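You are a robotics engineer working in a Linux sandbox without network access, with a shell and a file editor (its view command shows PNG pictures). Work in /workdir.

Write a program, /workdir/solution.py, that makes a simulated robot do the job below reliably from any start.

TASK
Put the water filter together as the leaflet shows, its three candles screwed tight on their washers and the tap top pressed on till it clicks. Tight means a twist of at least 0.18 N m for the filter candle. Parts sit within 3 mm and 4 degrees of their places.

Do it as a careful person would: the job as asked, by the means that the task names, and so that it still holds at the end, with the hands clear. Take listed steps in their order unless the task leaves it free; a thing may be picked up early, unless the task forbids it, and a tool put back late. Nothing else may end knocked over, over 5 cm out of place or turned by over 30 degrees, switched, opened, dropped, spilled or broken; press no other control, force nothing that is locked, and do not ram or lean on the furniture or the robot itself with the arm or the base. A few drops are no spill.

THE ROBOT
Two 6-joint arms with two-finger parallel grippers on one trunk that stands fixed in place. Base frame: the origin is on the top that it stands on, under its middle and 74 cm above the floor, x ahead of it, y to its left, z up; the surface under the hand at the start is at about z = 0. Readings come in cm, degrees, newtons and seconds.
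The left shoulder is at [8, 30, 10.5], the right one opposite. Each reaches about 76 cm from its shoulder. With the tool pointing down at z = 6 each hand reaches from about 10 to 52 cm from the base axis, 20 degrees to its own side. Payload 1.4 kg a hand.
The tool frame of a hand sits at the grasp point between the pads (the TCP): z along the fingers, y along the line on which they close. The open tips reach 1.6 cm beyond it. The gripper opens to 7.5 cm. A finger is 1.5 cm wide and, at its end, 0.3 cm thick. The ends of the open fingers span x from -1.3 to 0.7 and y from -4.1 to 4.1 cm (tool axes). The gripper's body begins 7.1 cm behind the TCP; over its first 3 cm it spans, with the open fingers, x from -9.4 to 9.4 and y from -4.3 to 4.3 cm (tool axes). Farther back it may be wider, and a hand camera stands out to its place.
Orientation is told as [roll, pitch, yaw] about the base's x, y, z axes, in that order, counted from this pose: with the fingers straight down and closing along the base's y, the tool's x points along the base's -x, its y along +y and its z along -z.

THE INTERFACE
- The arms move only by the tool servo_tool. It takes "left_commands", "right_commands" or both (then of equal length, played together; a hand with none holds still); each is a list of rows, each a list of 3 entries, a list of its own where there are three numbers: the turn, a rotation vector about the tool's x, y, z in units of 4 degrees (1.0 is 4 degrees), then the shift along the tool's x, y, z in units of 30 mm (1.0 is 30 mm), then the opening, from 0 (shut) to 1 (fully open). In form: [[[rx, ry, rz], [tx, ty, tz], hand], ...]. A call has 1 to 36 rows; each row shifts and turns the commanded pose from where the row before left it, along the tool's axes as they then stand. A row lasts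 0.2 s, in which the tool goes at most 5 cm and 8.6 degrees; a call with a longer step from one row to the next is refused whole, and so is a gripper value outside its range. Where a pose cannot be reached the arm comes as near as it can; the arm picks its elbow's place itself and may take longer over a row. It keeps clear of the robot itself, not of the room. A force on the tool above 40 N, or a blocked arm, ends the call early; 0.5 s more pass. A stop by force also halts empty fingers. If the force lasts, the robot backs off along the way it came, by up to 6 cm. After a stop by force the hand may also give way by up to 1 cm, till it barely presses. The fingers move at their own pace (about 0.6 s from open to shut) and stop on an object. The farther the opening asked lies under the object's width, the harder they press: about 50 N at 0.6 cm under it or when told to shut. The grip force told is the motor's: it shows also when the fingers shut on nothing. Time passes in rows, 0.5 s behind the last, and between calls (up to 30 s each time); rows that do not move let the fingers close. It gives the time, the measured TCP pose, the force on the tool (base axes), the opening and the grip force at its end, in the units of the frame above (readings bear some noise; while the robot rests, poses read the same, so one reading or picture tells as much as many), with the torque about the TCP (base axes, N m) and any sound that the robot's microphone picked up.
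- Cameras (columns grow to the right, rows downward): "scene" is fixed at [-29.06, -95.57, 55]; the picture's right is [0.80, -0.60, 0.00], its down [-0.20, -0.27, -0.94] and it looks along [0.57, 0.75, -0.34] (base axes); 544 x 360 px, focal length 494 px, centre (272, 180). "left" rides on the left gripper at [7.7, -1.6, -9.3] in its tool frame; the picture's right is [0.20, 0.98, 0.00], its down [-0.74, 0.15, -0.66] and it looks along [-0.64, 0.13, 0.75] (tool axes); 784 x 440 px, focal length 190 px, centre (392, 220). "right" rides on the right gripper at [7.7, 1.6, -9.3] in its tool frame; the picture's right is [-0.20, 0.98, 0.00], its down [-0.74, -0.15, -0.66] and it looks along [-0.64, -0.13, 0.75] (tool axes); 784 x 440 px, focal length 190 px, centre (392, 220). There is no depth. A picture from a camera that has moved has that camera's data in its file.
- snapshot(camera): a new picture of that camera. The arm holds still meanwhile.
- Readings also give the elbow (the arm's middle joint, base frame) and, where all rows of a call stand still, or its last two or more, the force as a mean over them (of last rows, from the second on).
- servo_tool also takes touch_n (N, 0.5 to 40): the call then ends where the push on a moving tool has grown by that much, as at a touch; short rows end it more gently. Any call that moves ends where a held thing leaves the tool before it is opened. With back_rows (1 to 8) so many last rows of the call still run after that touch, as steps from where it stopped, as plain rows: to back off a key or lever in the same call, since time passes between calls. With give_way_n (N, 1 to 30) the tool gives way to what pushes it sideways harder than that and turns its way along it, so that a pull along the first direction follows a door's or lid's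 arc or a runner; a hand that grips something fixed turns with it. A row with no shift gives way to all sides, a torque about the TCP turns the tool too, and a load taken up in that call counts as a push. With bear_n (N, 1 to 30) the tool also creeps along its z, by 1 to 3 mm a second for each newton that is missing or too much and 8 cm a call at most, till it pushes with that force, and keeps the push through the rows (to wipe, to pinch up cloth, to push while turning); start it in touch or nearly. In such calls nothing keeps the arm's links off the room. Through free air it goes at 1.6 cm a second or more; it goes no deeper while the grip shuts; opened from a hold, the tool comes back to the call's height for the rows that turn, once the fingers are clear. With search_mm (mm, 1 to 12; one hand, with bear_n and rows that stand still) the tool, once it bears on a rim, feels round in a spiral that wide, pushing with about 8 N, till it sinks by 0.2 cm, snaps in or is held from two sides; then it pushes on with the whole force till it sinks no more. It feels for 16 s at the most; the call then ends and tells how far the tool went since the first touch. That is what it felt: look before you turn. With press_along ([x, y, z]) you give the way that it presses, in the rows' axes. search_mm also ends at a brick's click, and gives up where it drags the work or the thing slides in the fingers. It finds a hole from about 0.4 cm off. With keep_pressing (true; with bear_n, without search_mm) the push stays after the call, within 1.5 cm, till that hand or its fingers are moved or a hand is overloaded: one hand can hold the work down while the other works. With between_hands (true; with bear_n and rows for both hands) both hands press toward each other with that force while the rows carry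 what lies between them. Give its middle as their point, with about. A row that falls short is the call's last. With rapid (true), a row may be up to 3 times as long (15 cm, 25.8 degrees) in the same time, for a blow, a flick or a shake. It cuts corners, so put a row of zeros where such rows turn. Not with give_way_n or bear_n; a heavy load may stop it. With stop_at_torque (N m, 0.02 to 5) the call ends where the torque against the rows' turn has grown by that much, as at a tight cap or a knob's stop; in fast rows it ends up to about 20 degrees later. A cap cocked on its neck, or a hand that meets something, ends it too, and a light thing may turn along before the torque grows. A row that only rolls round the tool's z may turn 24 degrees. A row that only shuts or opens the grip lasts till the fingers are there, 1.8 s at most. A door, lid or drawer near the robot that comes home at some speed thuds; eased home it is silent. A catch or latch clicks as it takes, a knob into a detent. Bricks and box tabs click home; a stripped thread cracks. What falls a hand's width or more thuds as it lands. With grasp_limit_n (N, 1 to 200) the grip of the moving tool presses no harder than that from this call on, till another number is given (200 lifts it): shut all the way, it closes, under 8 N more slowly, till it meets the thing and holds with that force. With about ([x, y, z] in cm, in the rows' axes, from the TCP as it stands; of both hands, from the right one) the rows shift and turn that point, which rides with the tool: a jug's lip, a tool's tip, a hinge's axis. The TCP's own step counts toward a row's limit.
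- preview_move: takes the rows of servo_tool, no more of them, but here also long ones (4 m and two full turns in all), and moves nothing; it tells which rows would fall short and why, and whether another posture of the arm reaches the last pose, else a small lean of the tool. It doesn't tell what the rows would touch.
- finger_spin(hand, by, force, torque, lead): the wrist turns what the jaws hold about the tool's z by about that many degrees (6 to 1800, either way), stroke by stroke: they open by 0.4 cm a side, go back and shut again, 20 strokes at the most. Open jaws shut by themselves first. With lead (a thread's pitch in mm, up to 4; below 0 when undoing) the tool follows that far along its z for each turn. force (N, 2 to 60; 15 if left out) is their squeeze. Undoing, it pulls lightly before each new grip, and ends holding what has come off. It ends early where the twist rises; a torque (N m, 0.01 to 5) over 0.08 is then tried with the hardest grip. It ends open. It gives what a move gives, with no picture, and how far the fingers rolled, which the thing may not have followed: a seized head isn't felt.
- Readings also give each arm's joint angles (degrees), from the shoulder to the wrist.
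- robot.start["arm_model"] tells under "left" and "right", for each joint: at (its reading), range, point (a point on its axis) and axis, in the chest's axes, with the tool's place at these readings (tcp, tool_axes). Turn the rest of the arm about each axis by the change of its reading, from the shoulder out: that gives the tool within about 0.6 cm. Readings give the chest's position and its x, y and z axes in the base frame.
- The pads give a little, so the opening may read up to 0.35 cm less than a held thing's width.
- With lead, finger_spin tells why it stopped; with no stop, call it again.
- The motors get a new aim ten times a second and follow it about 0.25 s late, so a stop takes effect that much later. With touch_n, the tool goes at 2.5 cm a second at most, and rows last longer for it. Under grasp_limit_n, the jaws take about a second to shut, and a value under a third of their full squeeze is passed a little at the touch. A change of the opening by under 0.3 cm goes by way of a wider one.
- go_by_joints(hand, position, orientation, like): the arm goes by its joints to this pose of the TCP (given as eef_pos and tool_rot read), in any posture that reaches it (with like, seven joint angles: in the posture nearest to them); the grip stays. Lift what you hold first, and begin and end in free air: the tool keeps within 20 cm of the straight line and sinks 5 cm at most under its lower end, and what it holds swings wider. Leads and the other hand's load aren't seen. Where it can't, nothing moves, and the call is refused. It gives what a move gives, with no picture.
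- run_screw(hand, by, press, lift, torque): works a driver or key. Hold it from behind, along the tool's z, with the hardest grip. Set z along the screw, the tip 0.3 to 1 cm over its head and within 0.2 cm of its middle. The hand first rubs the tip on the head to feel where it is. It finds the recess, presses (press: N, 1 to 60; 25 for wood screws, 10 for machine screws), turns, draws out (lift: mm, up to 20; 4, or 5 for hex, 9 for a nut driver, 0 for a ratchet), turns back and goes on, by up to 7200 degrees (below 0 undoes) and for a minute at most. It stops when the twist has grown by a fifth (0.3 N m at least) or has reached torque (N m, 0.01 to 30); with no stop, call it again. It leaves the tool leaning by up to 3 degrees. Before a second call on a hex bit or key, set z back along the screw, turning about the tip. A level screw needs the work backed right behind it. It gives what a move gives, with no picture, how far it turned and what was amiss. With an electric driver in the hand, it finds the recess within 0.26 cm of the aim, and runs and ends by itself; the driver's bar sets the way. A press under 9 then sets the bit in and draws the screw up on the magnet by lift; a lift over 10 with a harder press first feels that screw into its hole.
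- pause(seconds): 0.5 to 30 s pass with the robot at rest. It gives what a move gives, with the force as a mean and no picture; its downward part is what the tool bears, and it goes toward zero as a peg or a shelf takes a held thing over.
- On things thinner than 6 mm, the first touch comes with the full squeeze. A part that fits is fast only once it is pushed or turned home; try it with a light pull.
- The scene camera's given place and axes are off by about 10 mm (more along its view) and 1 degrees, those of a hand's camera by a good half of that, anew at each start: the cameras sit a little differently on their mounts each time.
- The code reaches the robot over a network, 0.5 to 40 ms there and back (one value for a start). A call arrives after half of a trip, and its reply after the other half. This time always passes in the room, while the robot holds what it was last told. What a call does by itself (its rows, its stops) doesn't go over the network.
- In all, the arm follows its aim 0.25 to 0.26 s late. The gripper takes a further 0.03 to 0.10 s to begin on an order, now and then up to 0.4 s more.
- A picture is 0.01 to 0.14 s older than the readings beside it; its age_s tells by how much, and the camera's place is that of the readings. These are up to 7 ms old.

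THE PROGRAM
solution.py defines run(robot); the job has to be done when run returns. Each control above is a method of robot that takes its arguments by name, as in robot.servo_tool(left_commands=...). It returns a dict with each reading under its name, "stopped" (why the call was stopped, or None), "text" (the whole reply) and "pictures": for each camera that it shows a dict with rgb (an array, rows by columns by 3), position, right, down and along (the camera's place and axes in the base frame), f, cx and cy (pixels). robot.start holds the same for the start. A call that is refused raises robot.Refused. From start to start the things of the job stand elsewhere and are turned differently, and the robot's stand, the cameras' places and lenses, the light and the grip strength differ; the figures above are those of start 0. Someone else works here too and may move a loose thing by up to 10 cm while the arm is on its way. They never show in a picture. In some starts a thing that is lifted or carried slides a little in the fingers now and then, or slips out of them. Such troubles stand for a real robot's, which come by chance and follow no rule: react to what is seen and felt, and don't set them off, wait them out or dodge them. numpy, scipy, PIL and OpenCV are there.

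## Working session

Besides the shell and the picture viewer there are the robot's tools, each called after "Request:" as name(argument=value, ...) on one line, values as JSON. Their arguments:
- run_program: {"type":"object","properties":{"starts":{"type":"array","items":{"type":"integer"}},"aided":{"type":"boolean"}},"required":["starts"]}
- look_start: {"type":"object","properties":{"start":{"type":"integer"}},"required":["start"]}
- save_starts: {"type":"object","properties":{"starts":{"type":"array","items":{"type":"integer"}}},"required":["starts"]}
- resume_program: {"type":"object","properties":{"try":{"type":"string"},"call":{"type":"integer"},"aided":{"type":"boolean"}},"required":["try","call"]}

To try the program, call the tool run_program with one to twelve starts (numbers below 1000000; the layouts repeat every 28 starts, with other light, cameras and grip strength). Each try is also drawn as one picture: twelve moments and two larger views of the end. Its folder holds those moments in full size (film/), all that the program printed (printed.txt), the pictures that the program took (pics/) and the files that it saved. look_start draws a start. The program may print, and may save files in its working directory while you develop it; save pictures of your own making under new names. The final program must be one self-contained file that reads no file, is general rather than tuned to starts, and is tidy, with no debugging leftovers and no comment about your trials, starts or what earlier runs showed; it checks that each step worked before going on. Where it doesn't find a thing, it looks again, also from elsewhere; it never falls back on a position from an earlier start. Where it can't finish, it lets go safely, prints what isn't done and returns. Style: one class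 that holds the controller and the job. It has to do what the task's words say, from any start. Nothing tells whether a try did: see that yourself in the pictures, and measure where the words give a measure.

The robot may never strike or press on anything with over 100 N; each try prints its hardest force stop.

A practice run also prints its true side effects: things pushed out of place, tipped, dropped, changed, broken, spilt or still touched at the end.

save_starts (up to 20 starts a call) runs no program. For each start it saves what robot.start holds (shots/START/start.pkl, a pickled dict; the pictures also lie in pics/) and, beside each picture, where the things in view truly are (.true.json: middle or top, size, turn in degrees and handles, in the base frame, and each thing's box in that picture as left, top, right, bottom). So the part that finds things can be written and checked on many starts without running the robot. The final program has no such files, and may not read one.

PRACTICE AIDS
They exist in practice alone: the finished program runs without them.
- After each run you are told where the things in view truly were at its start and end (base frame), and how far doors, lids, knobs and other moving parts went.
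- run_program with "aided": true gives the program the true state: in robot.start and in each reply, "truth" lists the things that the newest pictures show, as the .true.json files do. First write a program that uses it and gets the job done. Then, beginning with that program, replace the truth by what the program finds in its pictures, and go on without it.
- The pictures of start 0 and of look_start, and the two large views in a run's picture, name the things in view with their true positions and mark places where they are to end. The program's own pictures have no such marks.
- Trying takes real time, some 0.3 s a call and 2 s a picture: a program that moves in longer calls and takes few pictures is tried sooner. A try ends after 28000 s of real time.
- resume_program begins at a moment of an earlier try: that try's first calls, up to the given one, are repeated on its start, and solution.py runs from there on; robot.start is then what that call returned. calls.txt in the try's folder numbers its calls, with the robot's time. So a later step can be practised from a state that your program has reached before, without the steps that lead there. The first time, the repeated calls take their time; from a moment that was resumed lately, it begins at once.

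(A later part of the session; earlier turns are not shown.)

```bash
cd /workdir; cat src/e_seeing.py
```

```text
    # ------------------------------------------------------------ seeing

    def make_view(self, hand, picture):
        """Prepares a picture, with its exposure evened out, and its colour cast as far as the table top tells it."""
        view = Record(hand=hand, rgb=picture["rgb"].astype("f4"), focal=picture["f"], table=self.table,
                      centre=np.array([picture["cx"], picture["cy"]]) - 0.5)
        self.mask_robot(view)
        arm, pixels = self.arms[hand], grid(*[np.arange(9.0, n, 22) for n in view.free.shape[::-1]])
        camera, pixels = self.pose(arm.camera), pixels[unhidden(view, pixels)]
        expected, depth, _, _ = render(view, camera, self.scene(), pixels)
        seen, near = sample(view.rgb, pixels[None])[0] + 1, (expected != COLOURS[WALL]).any(1)
        gains, points = expected.sum(1) / seen.sum(1), camera[:3, 3] + depth[:, None] * rays_through(view, camera, pixels)
        mid_table = (expected == COLOURS[WOOD]).all(1) & (abs(points[:, :2] - [30, 0]) < [20, 40]).all(1)
        casts = (expected / seen / gains[:, None])[mid_table]
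        arm.casts = np.vstack([arm.casts, casts[abs(casts - 1).max(1) < 0.35]])[:5000]
        # What stands on the table and is not known yet has colder colours than the wood.
        warmth = arm.casts[:, 2] - arm.casts[:, 0]
        view.rgb *= np.median(arm.casts[abs(warmth - np.percentile(warmth, 72, method="nearest")) < 0.12], 0)
        view.rgb *= np.clip(np.nanmedian(gains[near] if near.sum() > 60 else gains), 0.7, 2.5)
        view.tone = cv2.GaussianBlur(tone(view.rgb).astype("f4"), (0, 0), 0.6)
        return view

    def mask_robot(self, view):
        """Marks the pixels that this hand leaves free, and how far off an arm may show in them."""
        mount, mask = self.arms[view.hand].camera.pose, np.zeros(view.rgb.shape[:2], "u1")
        body = grid([-8, 1], [-4.5, 4.5], [-6.2, -12])
        roots = [np.vstack([piece, piece[4:] * [1, 1, 0] - [0, 0, 7]])
                 for piece in finger_pieces(self.reply[view.hand + "_finger_gap"])[1::2]]
        for piece in [body, *roots, *finger_pieces(self.reply[view.hand + "_finger_gap"])]:
            corners = project(view, apply(inv(mount), piece))
            cv2.fillConvexPoly(mask, cv2.convexHull(corners.round().astype("i4")), 1)
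        view.free = cv2.erode(1 - mask, np.ones((7, 7), "u1"), borderValue=0).astype("f4")
        self.arms[view.hand].sight = Record(focal=view.focal, centre=view.centre, free=view.free)
        spheres = np.vstack([POLE_SPHERES] + [self.arm_spheres(hand, arm.q, hand != view.hand)
                                              for hand, arm in self.arms.items()])
        rays = rays_through(view, np.eye(4), grid(*map(np.arange, np.array(mask.shape[::-1]) // 4)) * 4 + 1.5)
        centres = apply(inv(self.pose(self.arms[view.hand].camera)), spheres[:, :3])
        outside = (centres ** 2).sum(1) - (spheres[:, 3] + 1) ** 2
        along, outside = rays @ centres[outside > 0].T, outside[outside > 0]
        depth = np.where(along > np.sqrt(outside), along - np.sqrt(abs(along ** 2 - outside)), FAR).min(1)
        view.arms = depth.reshape(mask.shape[1] // 4, -1).T.repeat(4, 0).repeat(4, 1).astype("f4")

    def scene(self, *without):
        return [(part.kind, self.pose(part)) for part in self.parts if part not in without]

    def find_mount(self, view):
        """Finds where the camera sits on the hand, from the outline of the fingers; at first, from many guesses."""
        camera, gap = self.arms[view.hand].camera, self.reply[view.hand + "_finger_gap"]
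        M, J = self.relative(view.hand, camera)

        def fit_from(guess):
            start = M @ shift(*guess)
            return fit_edges(view, start, lambda D: finger_edges(view, inv(start @ D), gap), J @ self.covariance @ J.T)
        guesses = grid(*[[0] if camera.found else [-1, 0, 1]] * 3)
        fit, guess = min(zip(map(fit_from, guesses), guesses), key=lambda tried: tried[0].misfit if tried[0] else 9)
        self.note("mount", view.hand, fit, guess)
        if fit and fit.share > 0.72:
            soften, camera.found = inv(np.eye(6) + fit.matrix @ spread(0.02, 0.2)), True
            self.learn(J, soften @ fit.matrix, soften @ (fit.vector + fit.matrix[:, :3] @ guess))
            self.mask_robot(view)

    def fit_part(self, view, part, doubt=0, riders=()):
        """Fits a part, with any that ride on it, where the estimate expects it, give or take the doubt.

        Gives None if too little of it is in view.
        """
        camera = self.arms[view.hand].camera
        (M, J), C, others = self.relative(part, camera), self.pose(camera), self.scene(part, *riders)
        group = [(member.kind, inv(self.pose(part)) @ self.pose(member)) for member in (part, *riders)]
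        centre, radius = bounding_ball(part.kind)
        way = apply(inv(M), np.zeros(3)) - centre
        if apply(M, centre)[2] < 0.2 * norm(way) - radius or norm(way) > 50 + 6 * radius:
            return None
        blur = (0.012 + 0.0008 * norm(way)) * (1.5 if part.kind == "tank" else 1)
        noise = spread(blur, blur / radius / DEG)
        noise[:3, :3] += np.outer(way, way) * (blur / SOLIDS[part.kind][0, 3]) ** 2
        noise = adjoint(shift(*centre)) @ noise @ adjoint(shift(*centre)).T
        prior = J @ self.covariance @ J.T + noise + doubt
        fit = fit_edges(view, M, lambda D: group_edges(view, C, group, C @ M @ D, others), prior)
        if fit:
            soften = inv(np.eye(6) + fit.matrix @ noise)
            fit.J, fit.matrix, fit.vector = J, soften @ fit.matrix, soften @ fit.vector
            fit.pose, fit.surprise = C @ M @ as_pose(fit.motion), fit.motion @ solve(prior, fit.motion)
            fit.colours, veiled = self.colour_share(view, C, part.kind, fit.pose, others)
            fit.askew = part.kind in PERIODS and fit.marks >= 10 and fit.marks_share < 0.45
            fit.good = fit.share > 0.6 and fit.colours > 0.6 and fit.surprise < 30 and not fit.askew
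            fit.absent = fit.share < (0.3 if part.parent or part.kind == "base" else 0.45) or fit.colours < 0.45
            fit.absent &= bool(part.parent) or veiled < 0.5
        return fit

    def colour_share(self, view, camera, kind, T, others):
        """The share of a part's pixels that have the hue that they should, and of those behind another's clear wall."""
        centre, radius = bounding_ball(kind)
        around = grid(*[np.linspace(-radius, radius, 20)] * 2, [0])
        pixels = project(view, apply(inv(camera) @ T, centre) + around)
        pixels = pixels[unhidden(view, pixels)]
        if len(pixels):
            colour, _, owner, layers = render(view, camera, [(kind, T)] + others, pixels)
            own = (owner == 0) & np.isfinite(colour[:, 0])
            if own.any():
                off = sample(view.tone, pixels[None, own])[0] - tone(colour[own])
                off[:, 0] *= np.where(off[:, 0] < 0, 0.5, 0.7)
                right = norm(off, axis=1) < 0.3 + 0.3 * abs(tone(colour[own])[:, 1])
                return right.mean(), (layers[own] > 0).mean() * (CLEAR not in SHAPES[kind][:, 10])
        return 1.0, 0.0

    def mishap(self, part):
        """How far a part may have slid in the fingers, been nudged on the table or missed its seat."""
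        if isinstance(part.parent, str):
            pinch, by_wall = adjoint(inv(part.pose) @ PINCH), HOLDS[part.kind].radius > 0
            slide = 0.12 if by_wall else 0.5
            return pinch @ spread([slide, 0.05, slide], [1.5, 6, 1.5]) @ pinch.T + by_wall * spread([0, 0, 0.5], 0)
        return spread(0.6, [10, 10, 5]) if part.parent else on_level(part.kind, part.pose, 0.7, 5)

    def follow_part(self, view, part):
        """Brings a part up to date, allowing for a mishap if that explains the picture better."""
        fit = self.fit_part(view, part)
        near = norm(self.pose(part)[:3, 3] - self.pose(view.hand)[:3, 3]) < 16 + SOLIDS[part.kind][0, 3]
        held = isinstance(part.parent, str)
        if fit and near and not part.seat and (not fit.good or fit.surprise > 12 or held and fit.share < 0.8):
            other = self.fit_part(view, part, self.mishap(part))
            enough = other and (held or other.count > 7 * SOLIDS[part.kind][0, 3])
            if enough and other.good and explains_better(other, fit, held):
                self.note("mishap", part, fit, other)
                self.loosen(part, self.mishap(part))
                fit, part.upset = other, max(part.upset, not part.parent)
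        if fit and fit.good:
            self.learn(fit.J, fit.matrix, fit.vector)
        return fit

    def follow_stack(self, view, base):
        """Looks for all that has been put together, as one, round where it was."""
        for shifts, degrees in ((1, 5), (2, 8), (4, 12)):
            doubt = on_level("base", base.pose, shifts, degrees)
            fit = self.fit_part(view, base, doubt, [part for part in self.parts if part.seat])
            self.note("try", view, base, shifts, fit)
            if fit and fit.good and fit.count > 100 and fit.share > 0.68:
                self.loosen(base, doubt)
                self.learn(fit.J, fit.matrix, fit.vector)
                base.missed = 0
                return

    def whole(self, part):
        """What has been put together counts as the base."""
        return self.all_of("base")[0] if part.seat else part

    def look(self, hand, picture=None):
        """Takes a picture and brings the parts in it up to date; view.fits tells how each fitted."""
        view = self.make_view(hand, picture or self.robot.snapshot(camera=hand)["pictures"][hand])
        if not self.arms[hand].held and (len(self.sightings) < 12 or not self.arms[hand].camera.found):
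            self.find_mount(view)
        order = sorted(self.parts, key=lambda p: -SOLIDS[p.kind][0, 3] + 5 * (p.kind == "tank"))
        view.fits = {part.at: self.follow_part(view, part) for part in order}
        for part in self.parts:
            fits = [view.fits[p.at] for p in self.parts if self.whole(p) is part and view.fits[p.at]]
            total, good = sum(fit.count for fit in fits), sum(fit.count for fit in fits if fit.good)
            if good > (0.5 if part.missed else 0.2) * total:
                part.missed = 0
            elif sum(fit.count for fit in fits if fit.absent or fit.askew) > max(0.7 * total, 3 * SOLIDS[part.kind][0, 3]):
                part.missed += 1
        for base in self.lost("base") if any(part.seat for part in self.parts) else []:
            self.follow_stack(view, base)
        if len(self.parts) < sum(COUNTS.values()) or any(part.missed and not part.parent for part in self.parts):
            self.detect(view)
        self.note("look", hand, view)
        return view

    def colour_masks(self, view):
        """Pictures of where each colour shows, off the robot and the known parts."""
        bright, blue, red = np.moveaxis(view.tone, -1, 0)
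        wood = (blue < -0.2) & (blue > -0.75) & (red > 0.045) & (red < 0.25)
        level, warmth = (np.median(bright[wood]), np.percentile(red[wood], 70)) if wood.any() else (2.0, 0.14)
        masks = {"wood": wood, "surely wood": wood & (red > 0.62 * warmth),
                 "red": (red > 0.35) & (blue + 1.9 * red > -0.15), "blue": blue > 0.5,
                 "black": (bright < level - 0.13) & (abs(blue - 0.05) < 0.25),
                 "white": (bright > level + 0.06) & (abs(blue) < 0.2) & (red < 0.045),
                 "cream": (bright > level - 0.02) & (blue > -0.36) & (blue < 0.05) & (red < 0.55 * warmth),
                 "pale": (bright > level + 0.1) & (blue > -0.2) & (blue < 0.55),
                 "tinted": (blue > -0.1) & (blue < 0.5) & (abs(bright - level) < 0.18)}
        known, to_camera = np.zeros(wood.shape, "u1"), inv(self.pose(self.arms[view.hand].camera))
        circle = turn(2, np.arange(0, 360, 20))[:, :3, 0]
        for part in self.parts:
            for x, y, _, radius, *heights in SOLIDS[part.kind] if not self.whole(part).missed else []:
                seen = apply(to_camera @ self.pose(part), np.vstack([circle * radius + [x, y, z] for z in heights]))
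                if seen[:, 2].min() > 0.5:
                    cv2.fillConvexPoly(known, cv2.convexHull(project(view, seen).round().astype("i4")), 1)
        masks["open"] = (view.free > 0) & (view.arms == FAR) & (known == 0)
        return {name: (mask & masks["open"]).astype("f4") for name, mask in masks.items()}

    def from_above(self, view, camera, image, cells, height):
        seen = apply(inv(camera), np.dstack([cells, np.full(cells.shape[:2], height)]))
        return sample(image, project(view, seen), cv2.BORDER_CONSTANT)

    def likely_places(self, view, masks, mark):
        """Places on the table where the picture shows something like this mark."""
        colour, height, inner, outer = mark
        step, camera = np.clip(outer / 4, 0.3, 1), self.pose(self.arms[view.hand].camera)
        xs, ys = np.arange(-3, 74, step), np.arange(-55, 85, step)
        cells = grid(xs, ys).reshape(len(xs), len(ys), 2)
        radii = np.hypot(*np.meshgrid(*[np.arange(-7 - outer // step, 8 + outer // step) * step] * 2))
        ring, around = (radii >= inner) & (radii <= outer), (radii > 1.3 * outer) & (radii < 1.3 * outer + 3 * step)
        kernel = ring / ring.sum() - 0.8 * around / around.sum()
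        score = cv2.filter2D(self.from_above(view, camera, masks[colour], cells, height), -1, kernel)
        score[norm(cells - camera[:2, 3], axis=-1) > min(2.5 * (camera[2, 3] - height), 35 + 4 * outer)] = 0
        if outer < 3:
            # The drawings on the leaflet look like small parts.
            score *= sample(view.table, cells[..., ::-1] - TABLE[0, 0, ::-1]) > 0
        for _ in range(5 if outer < 3 else 3):
            best = np.unravel_index(score.argmax(), score.shape)
            if score[best] < 0.3:
                return
            yield cells[best]
            score[norm(cells - cells[best], axis=-1) < max(1.2 * outer, 3)] = 0

    def try_rest(self, view, part, centre, rest, shifts, degrees=6):
        """Fits a part that rests like this on the table, where its middle shows in line with the centre."""
        way = centre - self.pose(self.arms[view.hand].camera)[:3, 3]
        place = centre + way * (middle(part.kind, rest)[2] - centre[2]) * way[2] / (way[2] ** 2 + 9)
        T = shift(*(place - middle(part.kind, rest))[:2], 0) @ rest
        self.put(part, None, T, on_level(part.kind, T, shifts, degrees * lies(T) + 2 * (degrees > 0)))
        return self.fit_part(view, part)

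    def try_place(self, view, part, place, fallen):
        """Fits a part that may stand about here, turned any way, or rest in any way if it may have fallen."""
        slack = 0.3 + 0.15 * MARKS[part.kind][3] * (2 if part.kind == "tank" else 1) + 0.2 * fallen
        centre = np.r_[place, (FALLEN_MARKS if fallen else MARKS)[part.kind][1]]
        if fallen:
            fits = [(self.try_rest(view, part, centre, rest, slack), rest) for rest in rests(part.kind)]
        else:
            fits = [(self.try_rest(view, part, np.r_[place, bounding_ball(part.kind)[0][2]], np.eye(4), slack, 0), np.eye(4))]
        fit, rest = max(fits, key=lambda tried: tried[0].colours - tried[0].misfit + 0.1 * np.log(tried[0].count)
                        + 0.05 * stands(tried[1]) if tried[0] else -9)
        if not fit or fit.share < 0.4:
            return None
        if part.kind in PERIODS:
            camera = self.pose(self.arms[view.hand].camera)
            rest = turn(2, heading(fit.pose[:2, 0]) + best_turn(view, camera, part.kind, fit.pose, self.scene(part)))
        fit = self.try_rest(view, part, middle(part.kind, fit.pose), rest, 0.5)
        if not fit or part.kind in PERIODS and (fit.marks < 14 or fit.marks_share < 0.62):
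            return None
        return fit

    def adopt(self, part, fit):
        """Takes the pose of a part on the table from this fit alone."""
        part.sureness = 0
        self.loosen(part, on_level(part.kind, part.pose, 20, 20 * lies(part.pose)))
        self.learn(fit.J, fit.matrix, fit.vector)

    def lost(self, kind):
        return [part for part in self.all_of(kind) if part.missed and not part.parent]

    def detect(self, view):
        """Searches a picture for the parts that are not known, or not where they were."""
        masks = self.colour_masks(view)
        for kind, mark in [*MARKS.items(), *FALLEN_MARKS.items()]:
            fallen = mark is not MARKS[kind]
            for place in self.likely_places(view, masks, mark) if not fallen or self.round else []:
                lost = self.lost(kind)
                if len(self.all_of(kind)) == COUNTS[kind] and not lost:
                    break
                if any(norm(place - ring[:2]) < ring[3] + SOLIDS[kind][0, 3] - 0.5
                       for p in self.parts if not p.parent and p not in lost for ring in solids(p.kind, p.pose)[:2]):
                    continue
                near = min(lost, key=lambda p: norm(p.pose[:2, 3] - place), default=None)
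                if near and norm(near.pose[:2, 3] - place) > self.stray:
                    near = None
                if not near and len(self.all_of(kind)) == COUNTS[kind]:
                    continue
                free = set(range(2 * (ARM_ERRORS + 6), STATE_SIZE, 6)) - {p.at for p in self.parts}
                part = near or Record(kind=kind, at=min(free), seat=None, upset=min(self.round, 1), fell=False, tight=False)
                before = dict(vars(part)), self.covariance.copy()
                fit = self.try_place(view, part, place, fallen)
                self.note("try", view, part, place, fit)
                if fit and fit.good and min(fit.share, fit.colours) > 0.7 and fit.count > 9 + 0.7 * MARKS[kind][3] ** 2:
                    self.parts += [] if near else [part]
                    if near and self.round and norm((fit.pose - before[0]["pose"])[:3, 2:]) > 0.6:
                        part.upset = max(part.upset, 1)
                    self.adopt(part, fit)
                    view.fits[part.at] = fit
                    masks = self.colour_masks(view)
                else:
                    vars(part).update(before[0])
                    self.covariance = before[1]

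    def note(self, *what):
        pass

    def scan(self, hand, picture=None):
        """Looks, and keeps what the picture tells of the room."""
        view, arm = self.look(hand, picture), self.arms[hand]
        masks, camera = self.colour_masks(view), self.pose(arm.camera)
        self.sightings.append(Record(hand=hand, q=arm.q, round=self.round, focal=view.focal, centre=view.centre,
                                     wood=masks["wood"], surely=masks["surely wood"], open=masks["open"]))
        shown = self.from_above(view, camera, masks["open"], TABLE, 0) > 0.9
        shown = shown * sharpness(norm(TABLE - camera[:2, 3], axis=-1), camera[2, 3])
        self.coverage = np.maximum(self.coverage, shown)
        self.map_room()
        return view

    def map_room(self):
        """Finds the side wall, and the heights of whatever else hides the table top."""
        levels = [0, 3, 6, 10, 15, 20]
        bare, shown, votes = np.zeros((len(levels), *TABLE.shape[:2]), bool), 0, 0
        for view in self.sightings:
            camera = self.true_frames(view.hand, view.q)[6] @ self.arms[view.hand].camera.pose
            near = norm(TABLE - camera[:2, 3], axis=-1) < 3 * camera[2, 3]
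            shown = shown + (near & (self.from_above(view, camera, view.open, TABLE, 0) > 0.9))
            votes = votes + near * self.from_above(view, camera, view.surely - 0.5 * view.open, TABLE, 0)
            for i, level in enumerate(levels):
                bare[i] |= near & (self.from_above(view, camera, view.wood, TABLE, level) > 0.9)
        for part in self.parts:
            for x, y, _, radius, *_ in solids(part.kind, part.pose)[:3] if part.parent is None else []:
                self.footprints |= norm(TABLE - (x, y), axis=-1) < radius + 2.5
        bare[0] = opened(bare[0], 2)
        if not self.round:
            least = int(max([40] + [part.pose[1, 3] + SOLIDS[part.kind][0, 3] for part in self.parts]))
            self.wall = least + votes[15:75, TABLE[0, :, 1] >= least].sum(0).cumsum().argmax()
        unknown = ~bare[0] & ~self.footprints & (TABLE[..., 0] > 15) & (TABLE[..., 1] < self.wall - 2)
        hidden = opened(unknown & (shown > 0), 5)
        # What cannot be seen over, like the leaflet, is taken to lean back from its foot.
        slope = np.zeros(hidden.shape)
        for i in range(1, len(slope)):
            slope[i] = (slope[i - 1] + 1.55) * hidden[i]
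        if self.round:
            slope = np.minimum(slope, self.clutter)
            self.table = ((slope == 0) & (TABLE < (76, self.wall)).all(-1)).astype("f4")
        else:
            slope = np.maximum(slope, 18 * opened(unknown, 9))
        self.clutter = np.minimum(slope, np.where(bare.any(0), np.take(levels, bare.argmax(0)), 30))
        self.room = None
```

```bash
cd /workdir; cat src/f_moving.py
```

```text
    # ------------------------------------------------------------ keeping clear

    def arm_spheres(self, hand, q, with_hand=True, gap=None):
        """Spheres that fill an arm, links first, for one or many sets of joint readings."""
        frames = self.true_frames(hand, q)
        groups = dict(LINK_SPHERES)
        if with_hand:
            groups[6] = hand_spheres(hand, self.arms[hand].gap if gap is None else gap)
        return np.concatenate([np.concatenate([apply(frames[i], s[:, :3]), np.broadcast_to(
            s[:, 3:], q.shape[:-1] + (len(s), 1))], -1) for i, s in groups.items()], -2)

    def clearance(self, hand, q, gap=None, load=None, ignore=(), fine=0.0):
        """Least distance of the arm and its load (part, pose in the hand) from everything else, for each q.

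        In fine work the other arm is parked, and the fingers may come that much nearer than the rest.
        """
        spheres, links = self.arm_spheres(hand, q, True, gap), sum(map(len, LINK_SPHERES.values()))
        if load:
            shell = part_spheres(load[0].kind)
            spheres = np.hstack([spheres, np.dstack([apply(self.true_frames(hand, q)[6] @ load[1], shell[:, :3]),
                                                     np.tile(shell[:, 3], (len(q), 1))])])
        upper_arm, tool = spheres[:, None, :7], spheres[:, links:][:, ::-2, None]
        least = 0.45 * ((norm((tool - upper_arm)[..., :3], axis=-1) - tool[..., 3] - upper_arm[..., 3]).min((1, 2)) - 0.3)
        least = np.minimum(least, abs(q[:, None] - self.arms[hand].refused).max(-1).min(1, initial=99) / 7 - 0.4)
        spheres = spheres[:, len(LINK_SPHERES[0]):]
        points, radii = spheres[..., :3], spheres[..., 3]
        gaps = np.minimum(points[..., 2] + 0.7 * (radii < 0.65), self.wall - 1.5 - points[..., 1])
        if self.room is None:
            self.room = distance_transform_edt(np.arange(1, 46) > self.clutter[..., None]) - 0.7
        cells = np.clip((points - [*TABLE[0, 0], 1]).round().astype(int), 0, np.array(self.room.shape) - 1)
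        gaps = np.minimum(gaps, self.room[tuple(np.moveaxis(cells, -1, 0))] + 9 * (not self.clutter.any())) - radii
        other = self.arms[OTHER[hand]]
        balls = np.vstack([POLE_SPHERES, self.arm_spheres(OTHER[hand], other.parked if fine else other.q)])
        balls = balls[(balls[:, 3] > 1) | (np.arange(len(balls)) % 4 == 0)] + [0, 0, 0, 0.5]
        rings = [(x, y, -9, r, z - 0.8 * r, z + 0.8 * r, 0.6) for x, y, z, r in balls] + [(*foot, 1) for foot in FEET]
        for part in self.parts:
            if part not in ignore and part is not self.arms[hand].held and not (load and part is load[0]):
                doubt = np.array([0, 0, -20, 10, 0, 0]) * (part in self.sought)
                rings += [(*ring, 1) for ring in solids(part.kind, self.pose(part)) + doubt]
        points, radii, gaps = points.reshape(-1, 3), radii.ravel(), gaps.ravel()
        for x, y, inner, outer, bottom, top, weight in rings:
            i = np.flatnonzero(abs(points[:, 1] - y) < outer + radii + 4 / weight)
            r, z = np.hypot(points[i, 0] - x, points[i, 1] - y), points[i, 2]
            dr, dz = np.maximum(inner - r, r - outer), np.maximum(bottom - z, z - top)
            distance = np.hypot(np.maximum(dr, 0), np.maximum(dz, 0)) + np.minimum(np.maximum(dr, dz), 0)
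            gaps[i] = np.minimum(gaps[i], weight * (distance - radii[i]))
        gaps += (radii < 0.65) * np.clip(3 * gaps + 0.5, 0, fine)
        least = np.minimum(least, gaps.reshape(len(q), -1).min(1))
        return np.minimum(np.minimum(least, 0.6 * (joint_margin(q) - 1)), 4)

    def load(self, hand):
        held = self.arms[hand].held
        return held and (held, held.pose)

    def vias(self, hand, ends):
        """Joint angles that a path between two others might pass: above and between them, and close round them."""
        tools, rng, count = self.true_frames(hand, ends)[6], self.rng, 400
        mix, side, (start, goal) = rng.random((3, count)), rng.integers(0, 2, count), ends[:, 0]
        swing = np.where(mix[0] < 0.5, ends[side, 0], start + (goal - start) * (2.6 * mix[0] - 1.45))
        radius = norm(tools[:, :2, 3] - shoulder(hand)[:2, 3], axis=1)[side] * np.where(mix[1] < 0.4, 1, 0.4 + 0.7 * mix[1])
        height = tools[side, 2, 3] + mix[2] ** 1.5 * (max(tools[:, 2, 3].max() + 8, 32) - tools[side, 2, 3])
        yaw = (heading(tools[:, :2, 1]) - 90 - ends[:, 0])[side] * (mix[0] < 0.4)
        tilt = np.minimum(lean(tools)[side] + rng.uniform(0, 1, count) ** 2 * 35, 65)
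        far = self.joints_for(hand, shift(*shoulder(hand)[:2, 3], 0) @ turn(2, swing) @ shift(radius, 0, height)
                              @ tool_pose(yaw, tilt))
        up, back = np.array([(4, 0), (0, 4), (3, 3), (8, 0), (0, 8), (6, 6)]).T[..., None]
        behind = self.joints_for(hand, shift(0, 0, up) @ tools @ shift(0, 0, -back)).reshape(-1, 6)
        near = ends[side] + rng.normal([0, -10, 0, 0, 0, 0], [5, 10, 12, 18, 18, 15], (count, 6)) * mix[2, :, None]
        return [(behind, 12), (far, 80), (near, 50)]

    def route(self, hand, goal, spare):
        """Joint angles of the corners of a path to the goal's joint angles with this much room, if any."""
        ends, load = np.array([self.arms[hand].q, goal]), self.load(hand)
        tools, at_ends = self.true_frames(hand, ends)[6], self.clearance(hand, ends, load=load)

        def roomy(qs):
            way = norm(self.true_frames(hand, qs)[6][:, None, :3, 3] - tools[:, :3, 3], axis=-1)
            return self.clearance(hand, qs, load=load) > np.minimum((at_ends - 0.3 + 0.08 * spare * way).min(1), spare)

        def blocked(a, b):
            qs = np.linspace(a, b, int(travel(a, b) / 2))
            return qs[~roomy(qs)]
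        if at_ends[1] < -0.5:
            return []
        if not len(blocked(*ends)):
            return ends
        nodes = np.vstack([ends] + [qs[roomy(qs)][:most] for qs, most in self.vias(hand, ends)])
        lengths, unsure = travel(nodes[:, None], nodes), np.ones((len(nodes), len(nodes)), bool)
        for _ in range(400):
            before = dijkstra(lengths ** 1.1, indices=1, return_predecessors=True)[1]
            if before[0] < 0:
                break
            path = [0]
            while path[-1] != 1:
                path.append(before[path[-1]])
            for a, b in [edge for edge in zip(path, path[1:]) if unsure[edge]]:
                hits = blocked(nodes[a], nodes[b])
                if len(hits):
                    lengths[a, b] = lengths[b, a] = 0
                    doubt = np.exp(-(passing_distances(nodes, hits[len(hits) // 2]) / 6) ** 2)
                    lengths += 15 * doubt * unsure * (lengths > 0)
                    break
                unsure[a, b] = unsure[b, a] = False
            else:
                return nodes[path]
        return []

    # ------------------------------------------------------------ moving

    def play(self, hand, poses, **options):
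        """Leads a hand through poses, given as its readings would be; tells why it was stopped, if it was."""
        arm = self.arms[hand]
        q = joint_angles(hand, np.array(poses)) - JOINT_MIDDLE
        poses = link_frames(hand, JOINT_MIDDLE + np.clip(q, -JOINT_RANGE - 1, JOINT_RANGE + 1))[6]
        poses = [pose for a, b in zip([arm.aim, *poses], poses) for pose in between(a, b, 4.8, 8.4)]
        for first in range(0, len(poses), 36):
            chunk = np.array(poses[first:first + 36])
            steps = [as_motion(step) for step in inv([arm.aim, *chunk[:-1]]) @ chunk]
            rows = [[(s[3:] / (4 * DEG)).tolist(), (s[:3] / 3).tolist(), float(arm.gap / FULL_GAP)] for s in steps]
            try:
                reply = self.robot.servo_tool(**{hand + "_commands": rows}, **options)
            except self.robot.Refused as refusal:
                raise Setback("a move was refused (%s)" % refusal)
            self.take_reading(reply, hand, joint_angles(hand, chunk))
            hindered = next((why for why in ("out of reach", "leant on something") if why in reply["text"]), None)
            stopped = reply["stopped"] or hindered
            arm.aim = self.read_pose(hand) if stopped else chunk[-1]
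            if hindered:
                arm.refused = np.vstack([arm.refused, arm.q])
            if arm.held and not arm.gap and not self.grips(hand):
                raise Setback("the %s has slipped out of the fingers" % arm.held.kind)
            if stopped:
                return stopped
        return None

    def grips(self, hand):
        gap = self.reply[hand + "_finger_gap"]
        return gap > 0.15 and abs(gap - self.arms[hand].hold.width + 0.1) < 0.4

    def go(self, hand, goal):
        """Takes the tool to the pose by a free path."""
        arm, q = self.arms[hand], self.joints_for(hand, goal)
        corners = next(filter(len, (self.route(hand, q, spare) for spare in (1.8, 1.3, 0.9))), None)
        if corners is None:
            arm.refused = np.vstack([arm.refused, q])
            raise Setback("no free path for the %s hand" % hand)
        corners, poses = np.vstack([joint_angles(hand, arm.aim), corners[1:] + arm.trim]), []
        for a, b in zip(corners, corners[1:]):
            fine = link_frames(hand, np.linspace(a, b, 13))[6]
            steps = np.array([as_motion(step) for step in inv(fine[:-1]) @ fine[1:]])
            rows = 12 * 1.57 * max(norm(steps[:, :3], axis=1).max() / 3, norm(steps[:, 3:], axis=1).max() / (6.5 * DEG))
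            share = (1 - np.cos(np.linspace(0, np.pi, int(rows) + 3)[1:, None])) / 2
            poses += list(link_frames(hand, a + share * (b - a))[6])
        stopped = self.play(hand, poses)
        if stopped or norm((self.read_pose(hand) - arm.aim)[:3, 3]) > 2:
            raise Setback("the %s hand did not arrive (%s)" % (hand, stopped))
        self.note_trailing(hand)

    def line(self, hand, goal, step=1.0):
        """Readings along a straight line to the pose, in steps of at most this length."""
        arm = self.arms[hand]
        end = link_frames(hand, self.joints_for(hand, goal) + arm.trim)[6]
        return between(arm.aim, end, step, min(6 * step, 7))

    def slide(self, hand, goal, step=1.0, **options):
        return self.play(hand, self.line(hand, goal, step), **options)

    def settle(self, hand, goal, within=1.3):
        """Slides to the pose through free air."""
        stopped = self.slide(hand, goal)
        self.note("settle", hand, goal)
        self.insist_on_arrival(hand, goal, 0 if stopped else within)
        self.note_trailing(hand)

    def insist_on_arrival(self, hand, goal, within):
        """A pose that the hand is kept from is shunned from then on."""
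        arm = self.arms[hand]
        if norm((self.pose(hand) - goal)[:3, 3]) > within:
            arm.refused, arm.trim = np.vstack([arm.refused, self.joints_for(hand, goal)]), np.zeros(6)
            raise Setback("the %s hand was held up" % hand)

    def note_trailing(self, hand):
        """The soft joints rest a little off their aim; later moves allow for that."""
        arm = self.arms[hand]
        off = norm((link_frames(hand, arm.q + arm.trim)[6] - arm.aim)[:3, 3])
        arm.trim += np.clip(1.5 * off, 0.3, 0.8) * np.clip(joint_angles(hand, arm.aim) - arm.q - arm.trim, -2, 2)

    def set_gap(self, hand, gap, **options):
        self.arms[hand].gap = gap
        self.play(hand, [self.arms[hand].aim], **options)

    def clear_of(self, hand, T, distance):
        """Of the poses that far behind or above T, the one with the freest straight way."""
        level, share = shift(*T[:3, 3]) @ turn(2, heading(T[:2, 1]) - 90), np.array([[0.35], [0.7], [1]])
        slope, tilt = grid(np.arange(10, 91, 16), [0, 6, 12, -6]).T
        poses = (level @ shift(-distance * share * np.cos(slope * DEG), 0, distance * share * np.sin(slope * DEG))
                 @ turn(1, -tilt * share) @ inv(level) @ T)
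        free = self.clearance(hand, self.joints_for(hand, poses.reshape(-1, 4, 4)), load=self.load(hand), fine=0.6)
        free = np.minimum(free, 2).reshape(3, -1)
        return poses[-1, (free.mean(0) + free.min(0) - abs(slope + lean(T) - 90) / 150 - abs(tilt) / 50).argmax()]

    def rise(self, hand, height):
        """Straight up, tilting outward no more than the joints need."""
        start, poses = self.pose(hand), []
        outward = turn(2, self.arms[hand].q[0])
        tilts = outward @ turn(1, -np.arange(0, 50.0)) @ inv(outward)
        for z in np.linspace(start[2, 3], height, 12)[1:]:
            q = self.joints_for(hand, shift(*start[:2, 3], z) @ tilts @ shift(*-start[:3, 3]) @ start)
            poses.append(link_frames(hand, q[np.minimum(joint_margin(q), 6).argmax()])[6])
        self.play(hand, poses)

    def stations(self, hand, spots):
        """Tool poses for rows of swing, radius, height and yaw, each as upright as the joints allow."""
        swing, radius, height, yaw = spots.T[..., None]
        T = (shift(*shoulder(hand)[:2, 3], 0) @ turn(2, swing) @ shift(radius, 0, height)
             @ tool_pose(yaw, np.arange(-8, 56, 5.0)))
        q = joint_angles(hand, T @ inv(as_pose(self.arms[hand].errors[42:])))
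        return T[np.arange(len(T)), np.minimum(joint_margin(q), 9).argmax(1)]

    def visit(self, options):
        """Goes to the best of these places (worth, hand, tool pose) that has a free path; gives the hand, if any."""
        for _, hand, tool in sorted(options, key=lambda option: -option[0])[:6]:
            try:
                self.go(hand, tool)
                return hand
            except Setback:
                if self.arms[hand].held and not self.grips(hand):
                    raise
        return None

    def look_for(self, wanted, hands=SIDES):
        """Scans from the place that best shows the table cells with these weights."""
        some = (wanted > 0.001) & (TABLE % 3 == 0).all(-1)
        cells, weights, covered = TABLE[some], wanted[some], self.coverage[some]
        options = []
        for hand in hands:
            arm = self.arms[hand]
            tools = self.stations(hand, grid(np.arange(-90, 91, 15), [17, 25, 33, 42, 50], [14, 19, 25], [-40, 0, 40]))
            cameras = tools @ arm.camera.pose
            seen = apply(inv(cameras), np.c_[cells, np.ones(len(cells))])
            way, height = cameras[:, None, :2, 3] - cells, cameras[:, 2, 3, None]
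            shown = sample(arm.sight.free, project(arm.sight, seen) * 1.1 - 0.1 * arm.sight.centre, cv2.BORDER_CONSTANT)
            for kind, T in self.scene():
                if SOLIDS[kind][0, 3] > 2:
                    along = np.clip(((T[:2, 3] - cells) * way).sum(-1) / (way ** 2).sum(-1), 0,
                                    (T[2, 3] + SOLIDS[kind][:, 5].max()) / height)
                    shown *= norm(cells + along[..., None] * way - T[:2, 3], axis=-1) > SOLIDS[kind][0, 3]
            q = self.joints_for(hand, tools)
            better = np.maximum(shown * sharpness(norm(way, axis=-1), height) - 0.9 * covered, 0)
            gain = better @ weights / (1 + abs(q - arm.q).max(1) / 300)
            for earlier in self.sightings:
                gain[(abs(q - earlier.q).max(1) < 8) & (earlier.hand == hand) & (earlier.round == self.round)] *= 0.3
            free = np.flatnonzero(self.clearance(hand, q, load=self.load(hand)) > 2.5)
            options += [(gain[i], hand, tools[i]) for i in free]
        hand = self.visit(options)
        if hand:
            self.scan(hand)

    def survey(self):
        """Looks round until all parts are found and both cameras have seen them from several sides."""
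        for hand in SIDES:
            self.scan(hand, self.robot.start["pictures"][hand])
        for hand in SIDES:
            self.rise(hand, 24)
            self.scan(hand)
        for count in range(24):
            if count >= 6 and sum(not part.missed for part in self.parts) == sum(COUNTS.values()):
                break
            self.look_for(self.unseen(), [list(SIDES)[count % 2]] if count < 6 else SIDES)
        self.round = 1
        self.map_room()
        # A side wall that is close by leaves the folded arm less room to swing out.
        folded = PARKED["left"] - np.outer(np.arange(0, 26, 5), np.eye(6)[0])
        self.arms["left"].parked = folded[np.minimum(self.clearance("left", folded, fine=0.1), 1.5).argmax()]

    def unseen(self):
        """How little each cell of the table within reach has been seen in this round of looking."""
        x, y = np.moveaxis(TABLE, -1, 0)
        cells = (x > 0) & (x < 68) & (y > -40) & (y < self.wall) & (np.hypot(x - 6, abs(y) - 30) > 9)
        for part in self.parts:
            if not part.parent and not part.missed:
                cells &= norm(TABLE - part.pose[:2, 3], axis=-1) > SOLIDS[part.kind][0, 3] + 1.5
        return cells * (1.05 - self.coverage) * (1 - 0.8 * (self.clutter > 0))

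    def search(self, kind):
        """Looks from new places, in widening circles round where a part of this kind was, until all are seen."""
        self.round, self.coverage = self.round + 1, np.zeros(TABLE.shape[:2])
        for count in range(18):
            self.sought, self.stray = self.lost(kind), STRAY + 3 * count
            if not self.sought and len(self.all_of(kind)) == COUNTS[kind]:
                break
            near = sum(np.exp(-(norm(TABLE - part.pose[:2, 3], axis=-1) / self.stray) ** 2) for part in self.sought)
            self.look_for(self.unseen() * (near + 0.01))
        self.sought, self.stray = [], STRAY
        if all(part.seat or part in self.lost(kind) for part in self.all_of(kind)):
            raise Setback("the %s is nowhere to be seen" % kind, gravity=5)

    def hidden(self, part, eyes):
        """From 0 to 1: how much of a part others hide from each eye."""
        girth = bounding_ball(part.kind)[0] + turn(2, np.arange(0, 360, 60))[:, :3, 0] * SOLIDS[part.kind][0, 3]
        lines = np.linspace(apply(self.pose(part), girth)[:, None], eyes, 16)[1:, ..., None, :]
        rings = np.vstack([solids(kind, T) for kind, T in self.scene(part)]) + [0, 0, 0, 0.6, -0.6, 0.6]
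        inside = norm(lines[..., :2] - rings[:, :2], axis=-1) < rings[:, 3]
        return (inside & (lines[..., 2] > rings[:, 4]) & (lines[..., 2] < rings[:, 5])).any((0, -1)).mean(0)

    def viewpoints(self, hand, part, sideways):
        """Places (worth, hand, tool pose) to see a part from another side, if asked squarely across its axis."""
        T, radius, arm = self.pose(part), bounding_ball(part.kind)[1], self.arms[hand]
        centre = middle(part.kind, T)
        away, tilt, back = grid(np.arange(-90, 91, 15), np.arange(-10, 71, 10), radius + np.array([2, 4, 8, 13])).T
        tools = shift(*centre) @ tool_pose(heading(centre - shoulder(hand)[:3, 3]) + away, tilt) @ shift(-2.5, 0, -back)
        q, eyes = self.joints_for(hand, tools), (tools @ arm.camera.pose)[:, :3, 3]
        worth = np.minimum(norm(q - arm.q, axis=1), 40) + self.rng.uniform(0, 20, len(q))
        free = self.clearance(hand, q, load=self.load(hand), fine=0.1)
        worth += 100 * np.minimum(free, 2.2)
        if radius < 6:
            worth -= 150 * np.sqrt(self.hidden(part, eyes))
        if sideways:
            worth -= 100 * abs(unit(eyes - centre) @ T[:3, 2]) + 3 * back
        else:
            worth -= 0.3 * abs(tilt - 10) + abs(back - 4 - radius)
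        return [(worth[i], hand, tools[i]) for i in np.flatnonzero(free > 0.5)]

    def inspect(self, hand, part, sideways=False):
        """Looks at a part from another side, or if there is no way there, from where the hand is."""
        self.park(OTHER[hand])
        self.visit(self.viewpoints(hand, part, sideways))
        return self.look(hand) if part.parent else self.scan(hand)

    def viewing_hand(self, part):
        """The hand that has the better views of a part."""
        return max(SIDES, key=lambda hand: sum(sorted(worth + 50 for worth, *_ in self.viewpoints(hand, part, True))[-9:]))

    def study(self, part):
        """Tells from several sides how a part that may have been upset rests; only after a fall, also on its head."""
        hand, ways, misfits = self.viewing_hand(part), rests(part.kind), []
        ways = ways[part.fell | (ways[:, 2, 2] > -0.5)]
        known = part.sureness * (ways[:, :3, 2] @ part.pose[:3, 2] < -0.1)
        for count in range(6):
            view, before = self.inspect(hand, part, sideways=True), part.pose
            fits = [self.try_rest(view, part, middle(part.kind, before), rest, 0.4) for rest in ways]
            if not any(fit and fit.good for fit in fits):
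                self.put(part, None, before, on_level(part.kind, before, 0.7, 5))
                if count > 2 * len(misfits):
                    part.missed, part.upset = 1, part.upset - 1
                    raise Setback("the %s is not where it was" % part.kind)
                continue
            misfits.append([fit.misfit if fit else 2 for fit in fits])
            total = known + np.sum(misfits, 0)
            best = total.argmin()
            fit = self.try_rest(view, part, middle(part.kind, before), ways[best], 0.4)
            self.note("study", part, view, fits, total)
            if fit and fit.good:
                self.adopt(part, fit)
                alike = ways[:, :3, 2] @ ways[best, :3, 2]
                part.sureness = min(total[alike < -0.1].min(initial=9) - total[best], 0.5)
                if len(misfits) > 1 and total[alike < 0.7].min() > total[best] + 0.4:
                    break
        part.upset = 0

    def is_parked(self, hand):
        return abs(self.arms[hand].q - self.arms[hand].parked).max() < 4

    def busy_hand(self):
        return max(SIDES, key=lambda hand: norm(self.arms[hand].q - self.arms[hand].parked))

    def park(self, hand):
        """Folds an arm away, which leaves the table to the other."""
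        if not self.is_parked(hand):
            self.go(hand, self.true_frames(hand, self.arms[hand].parked)[6])
```

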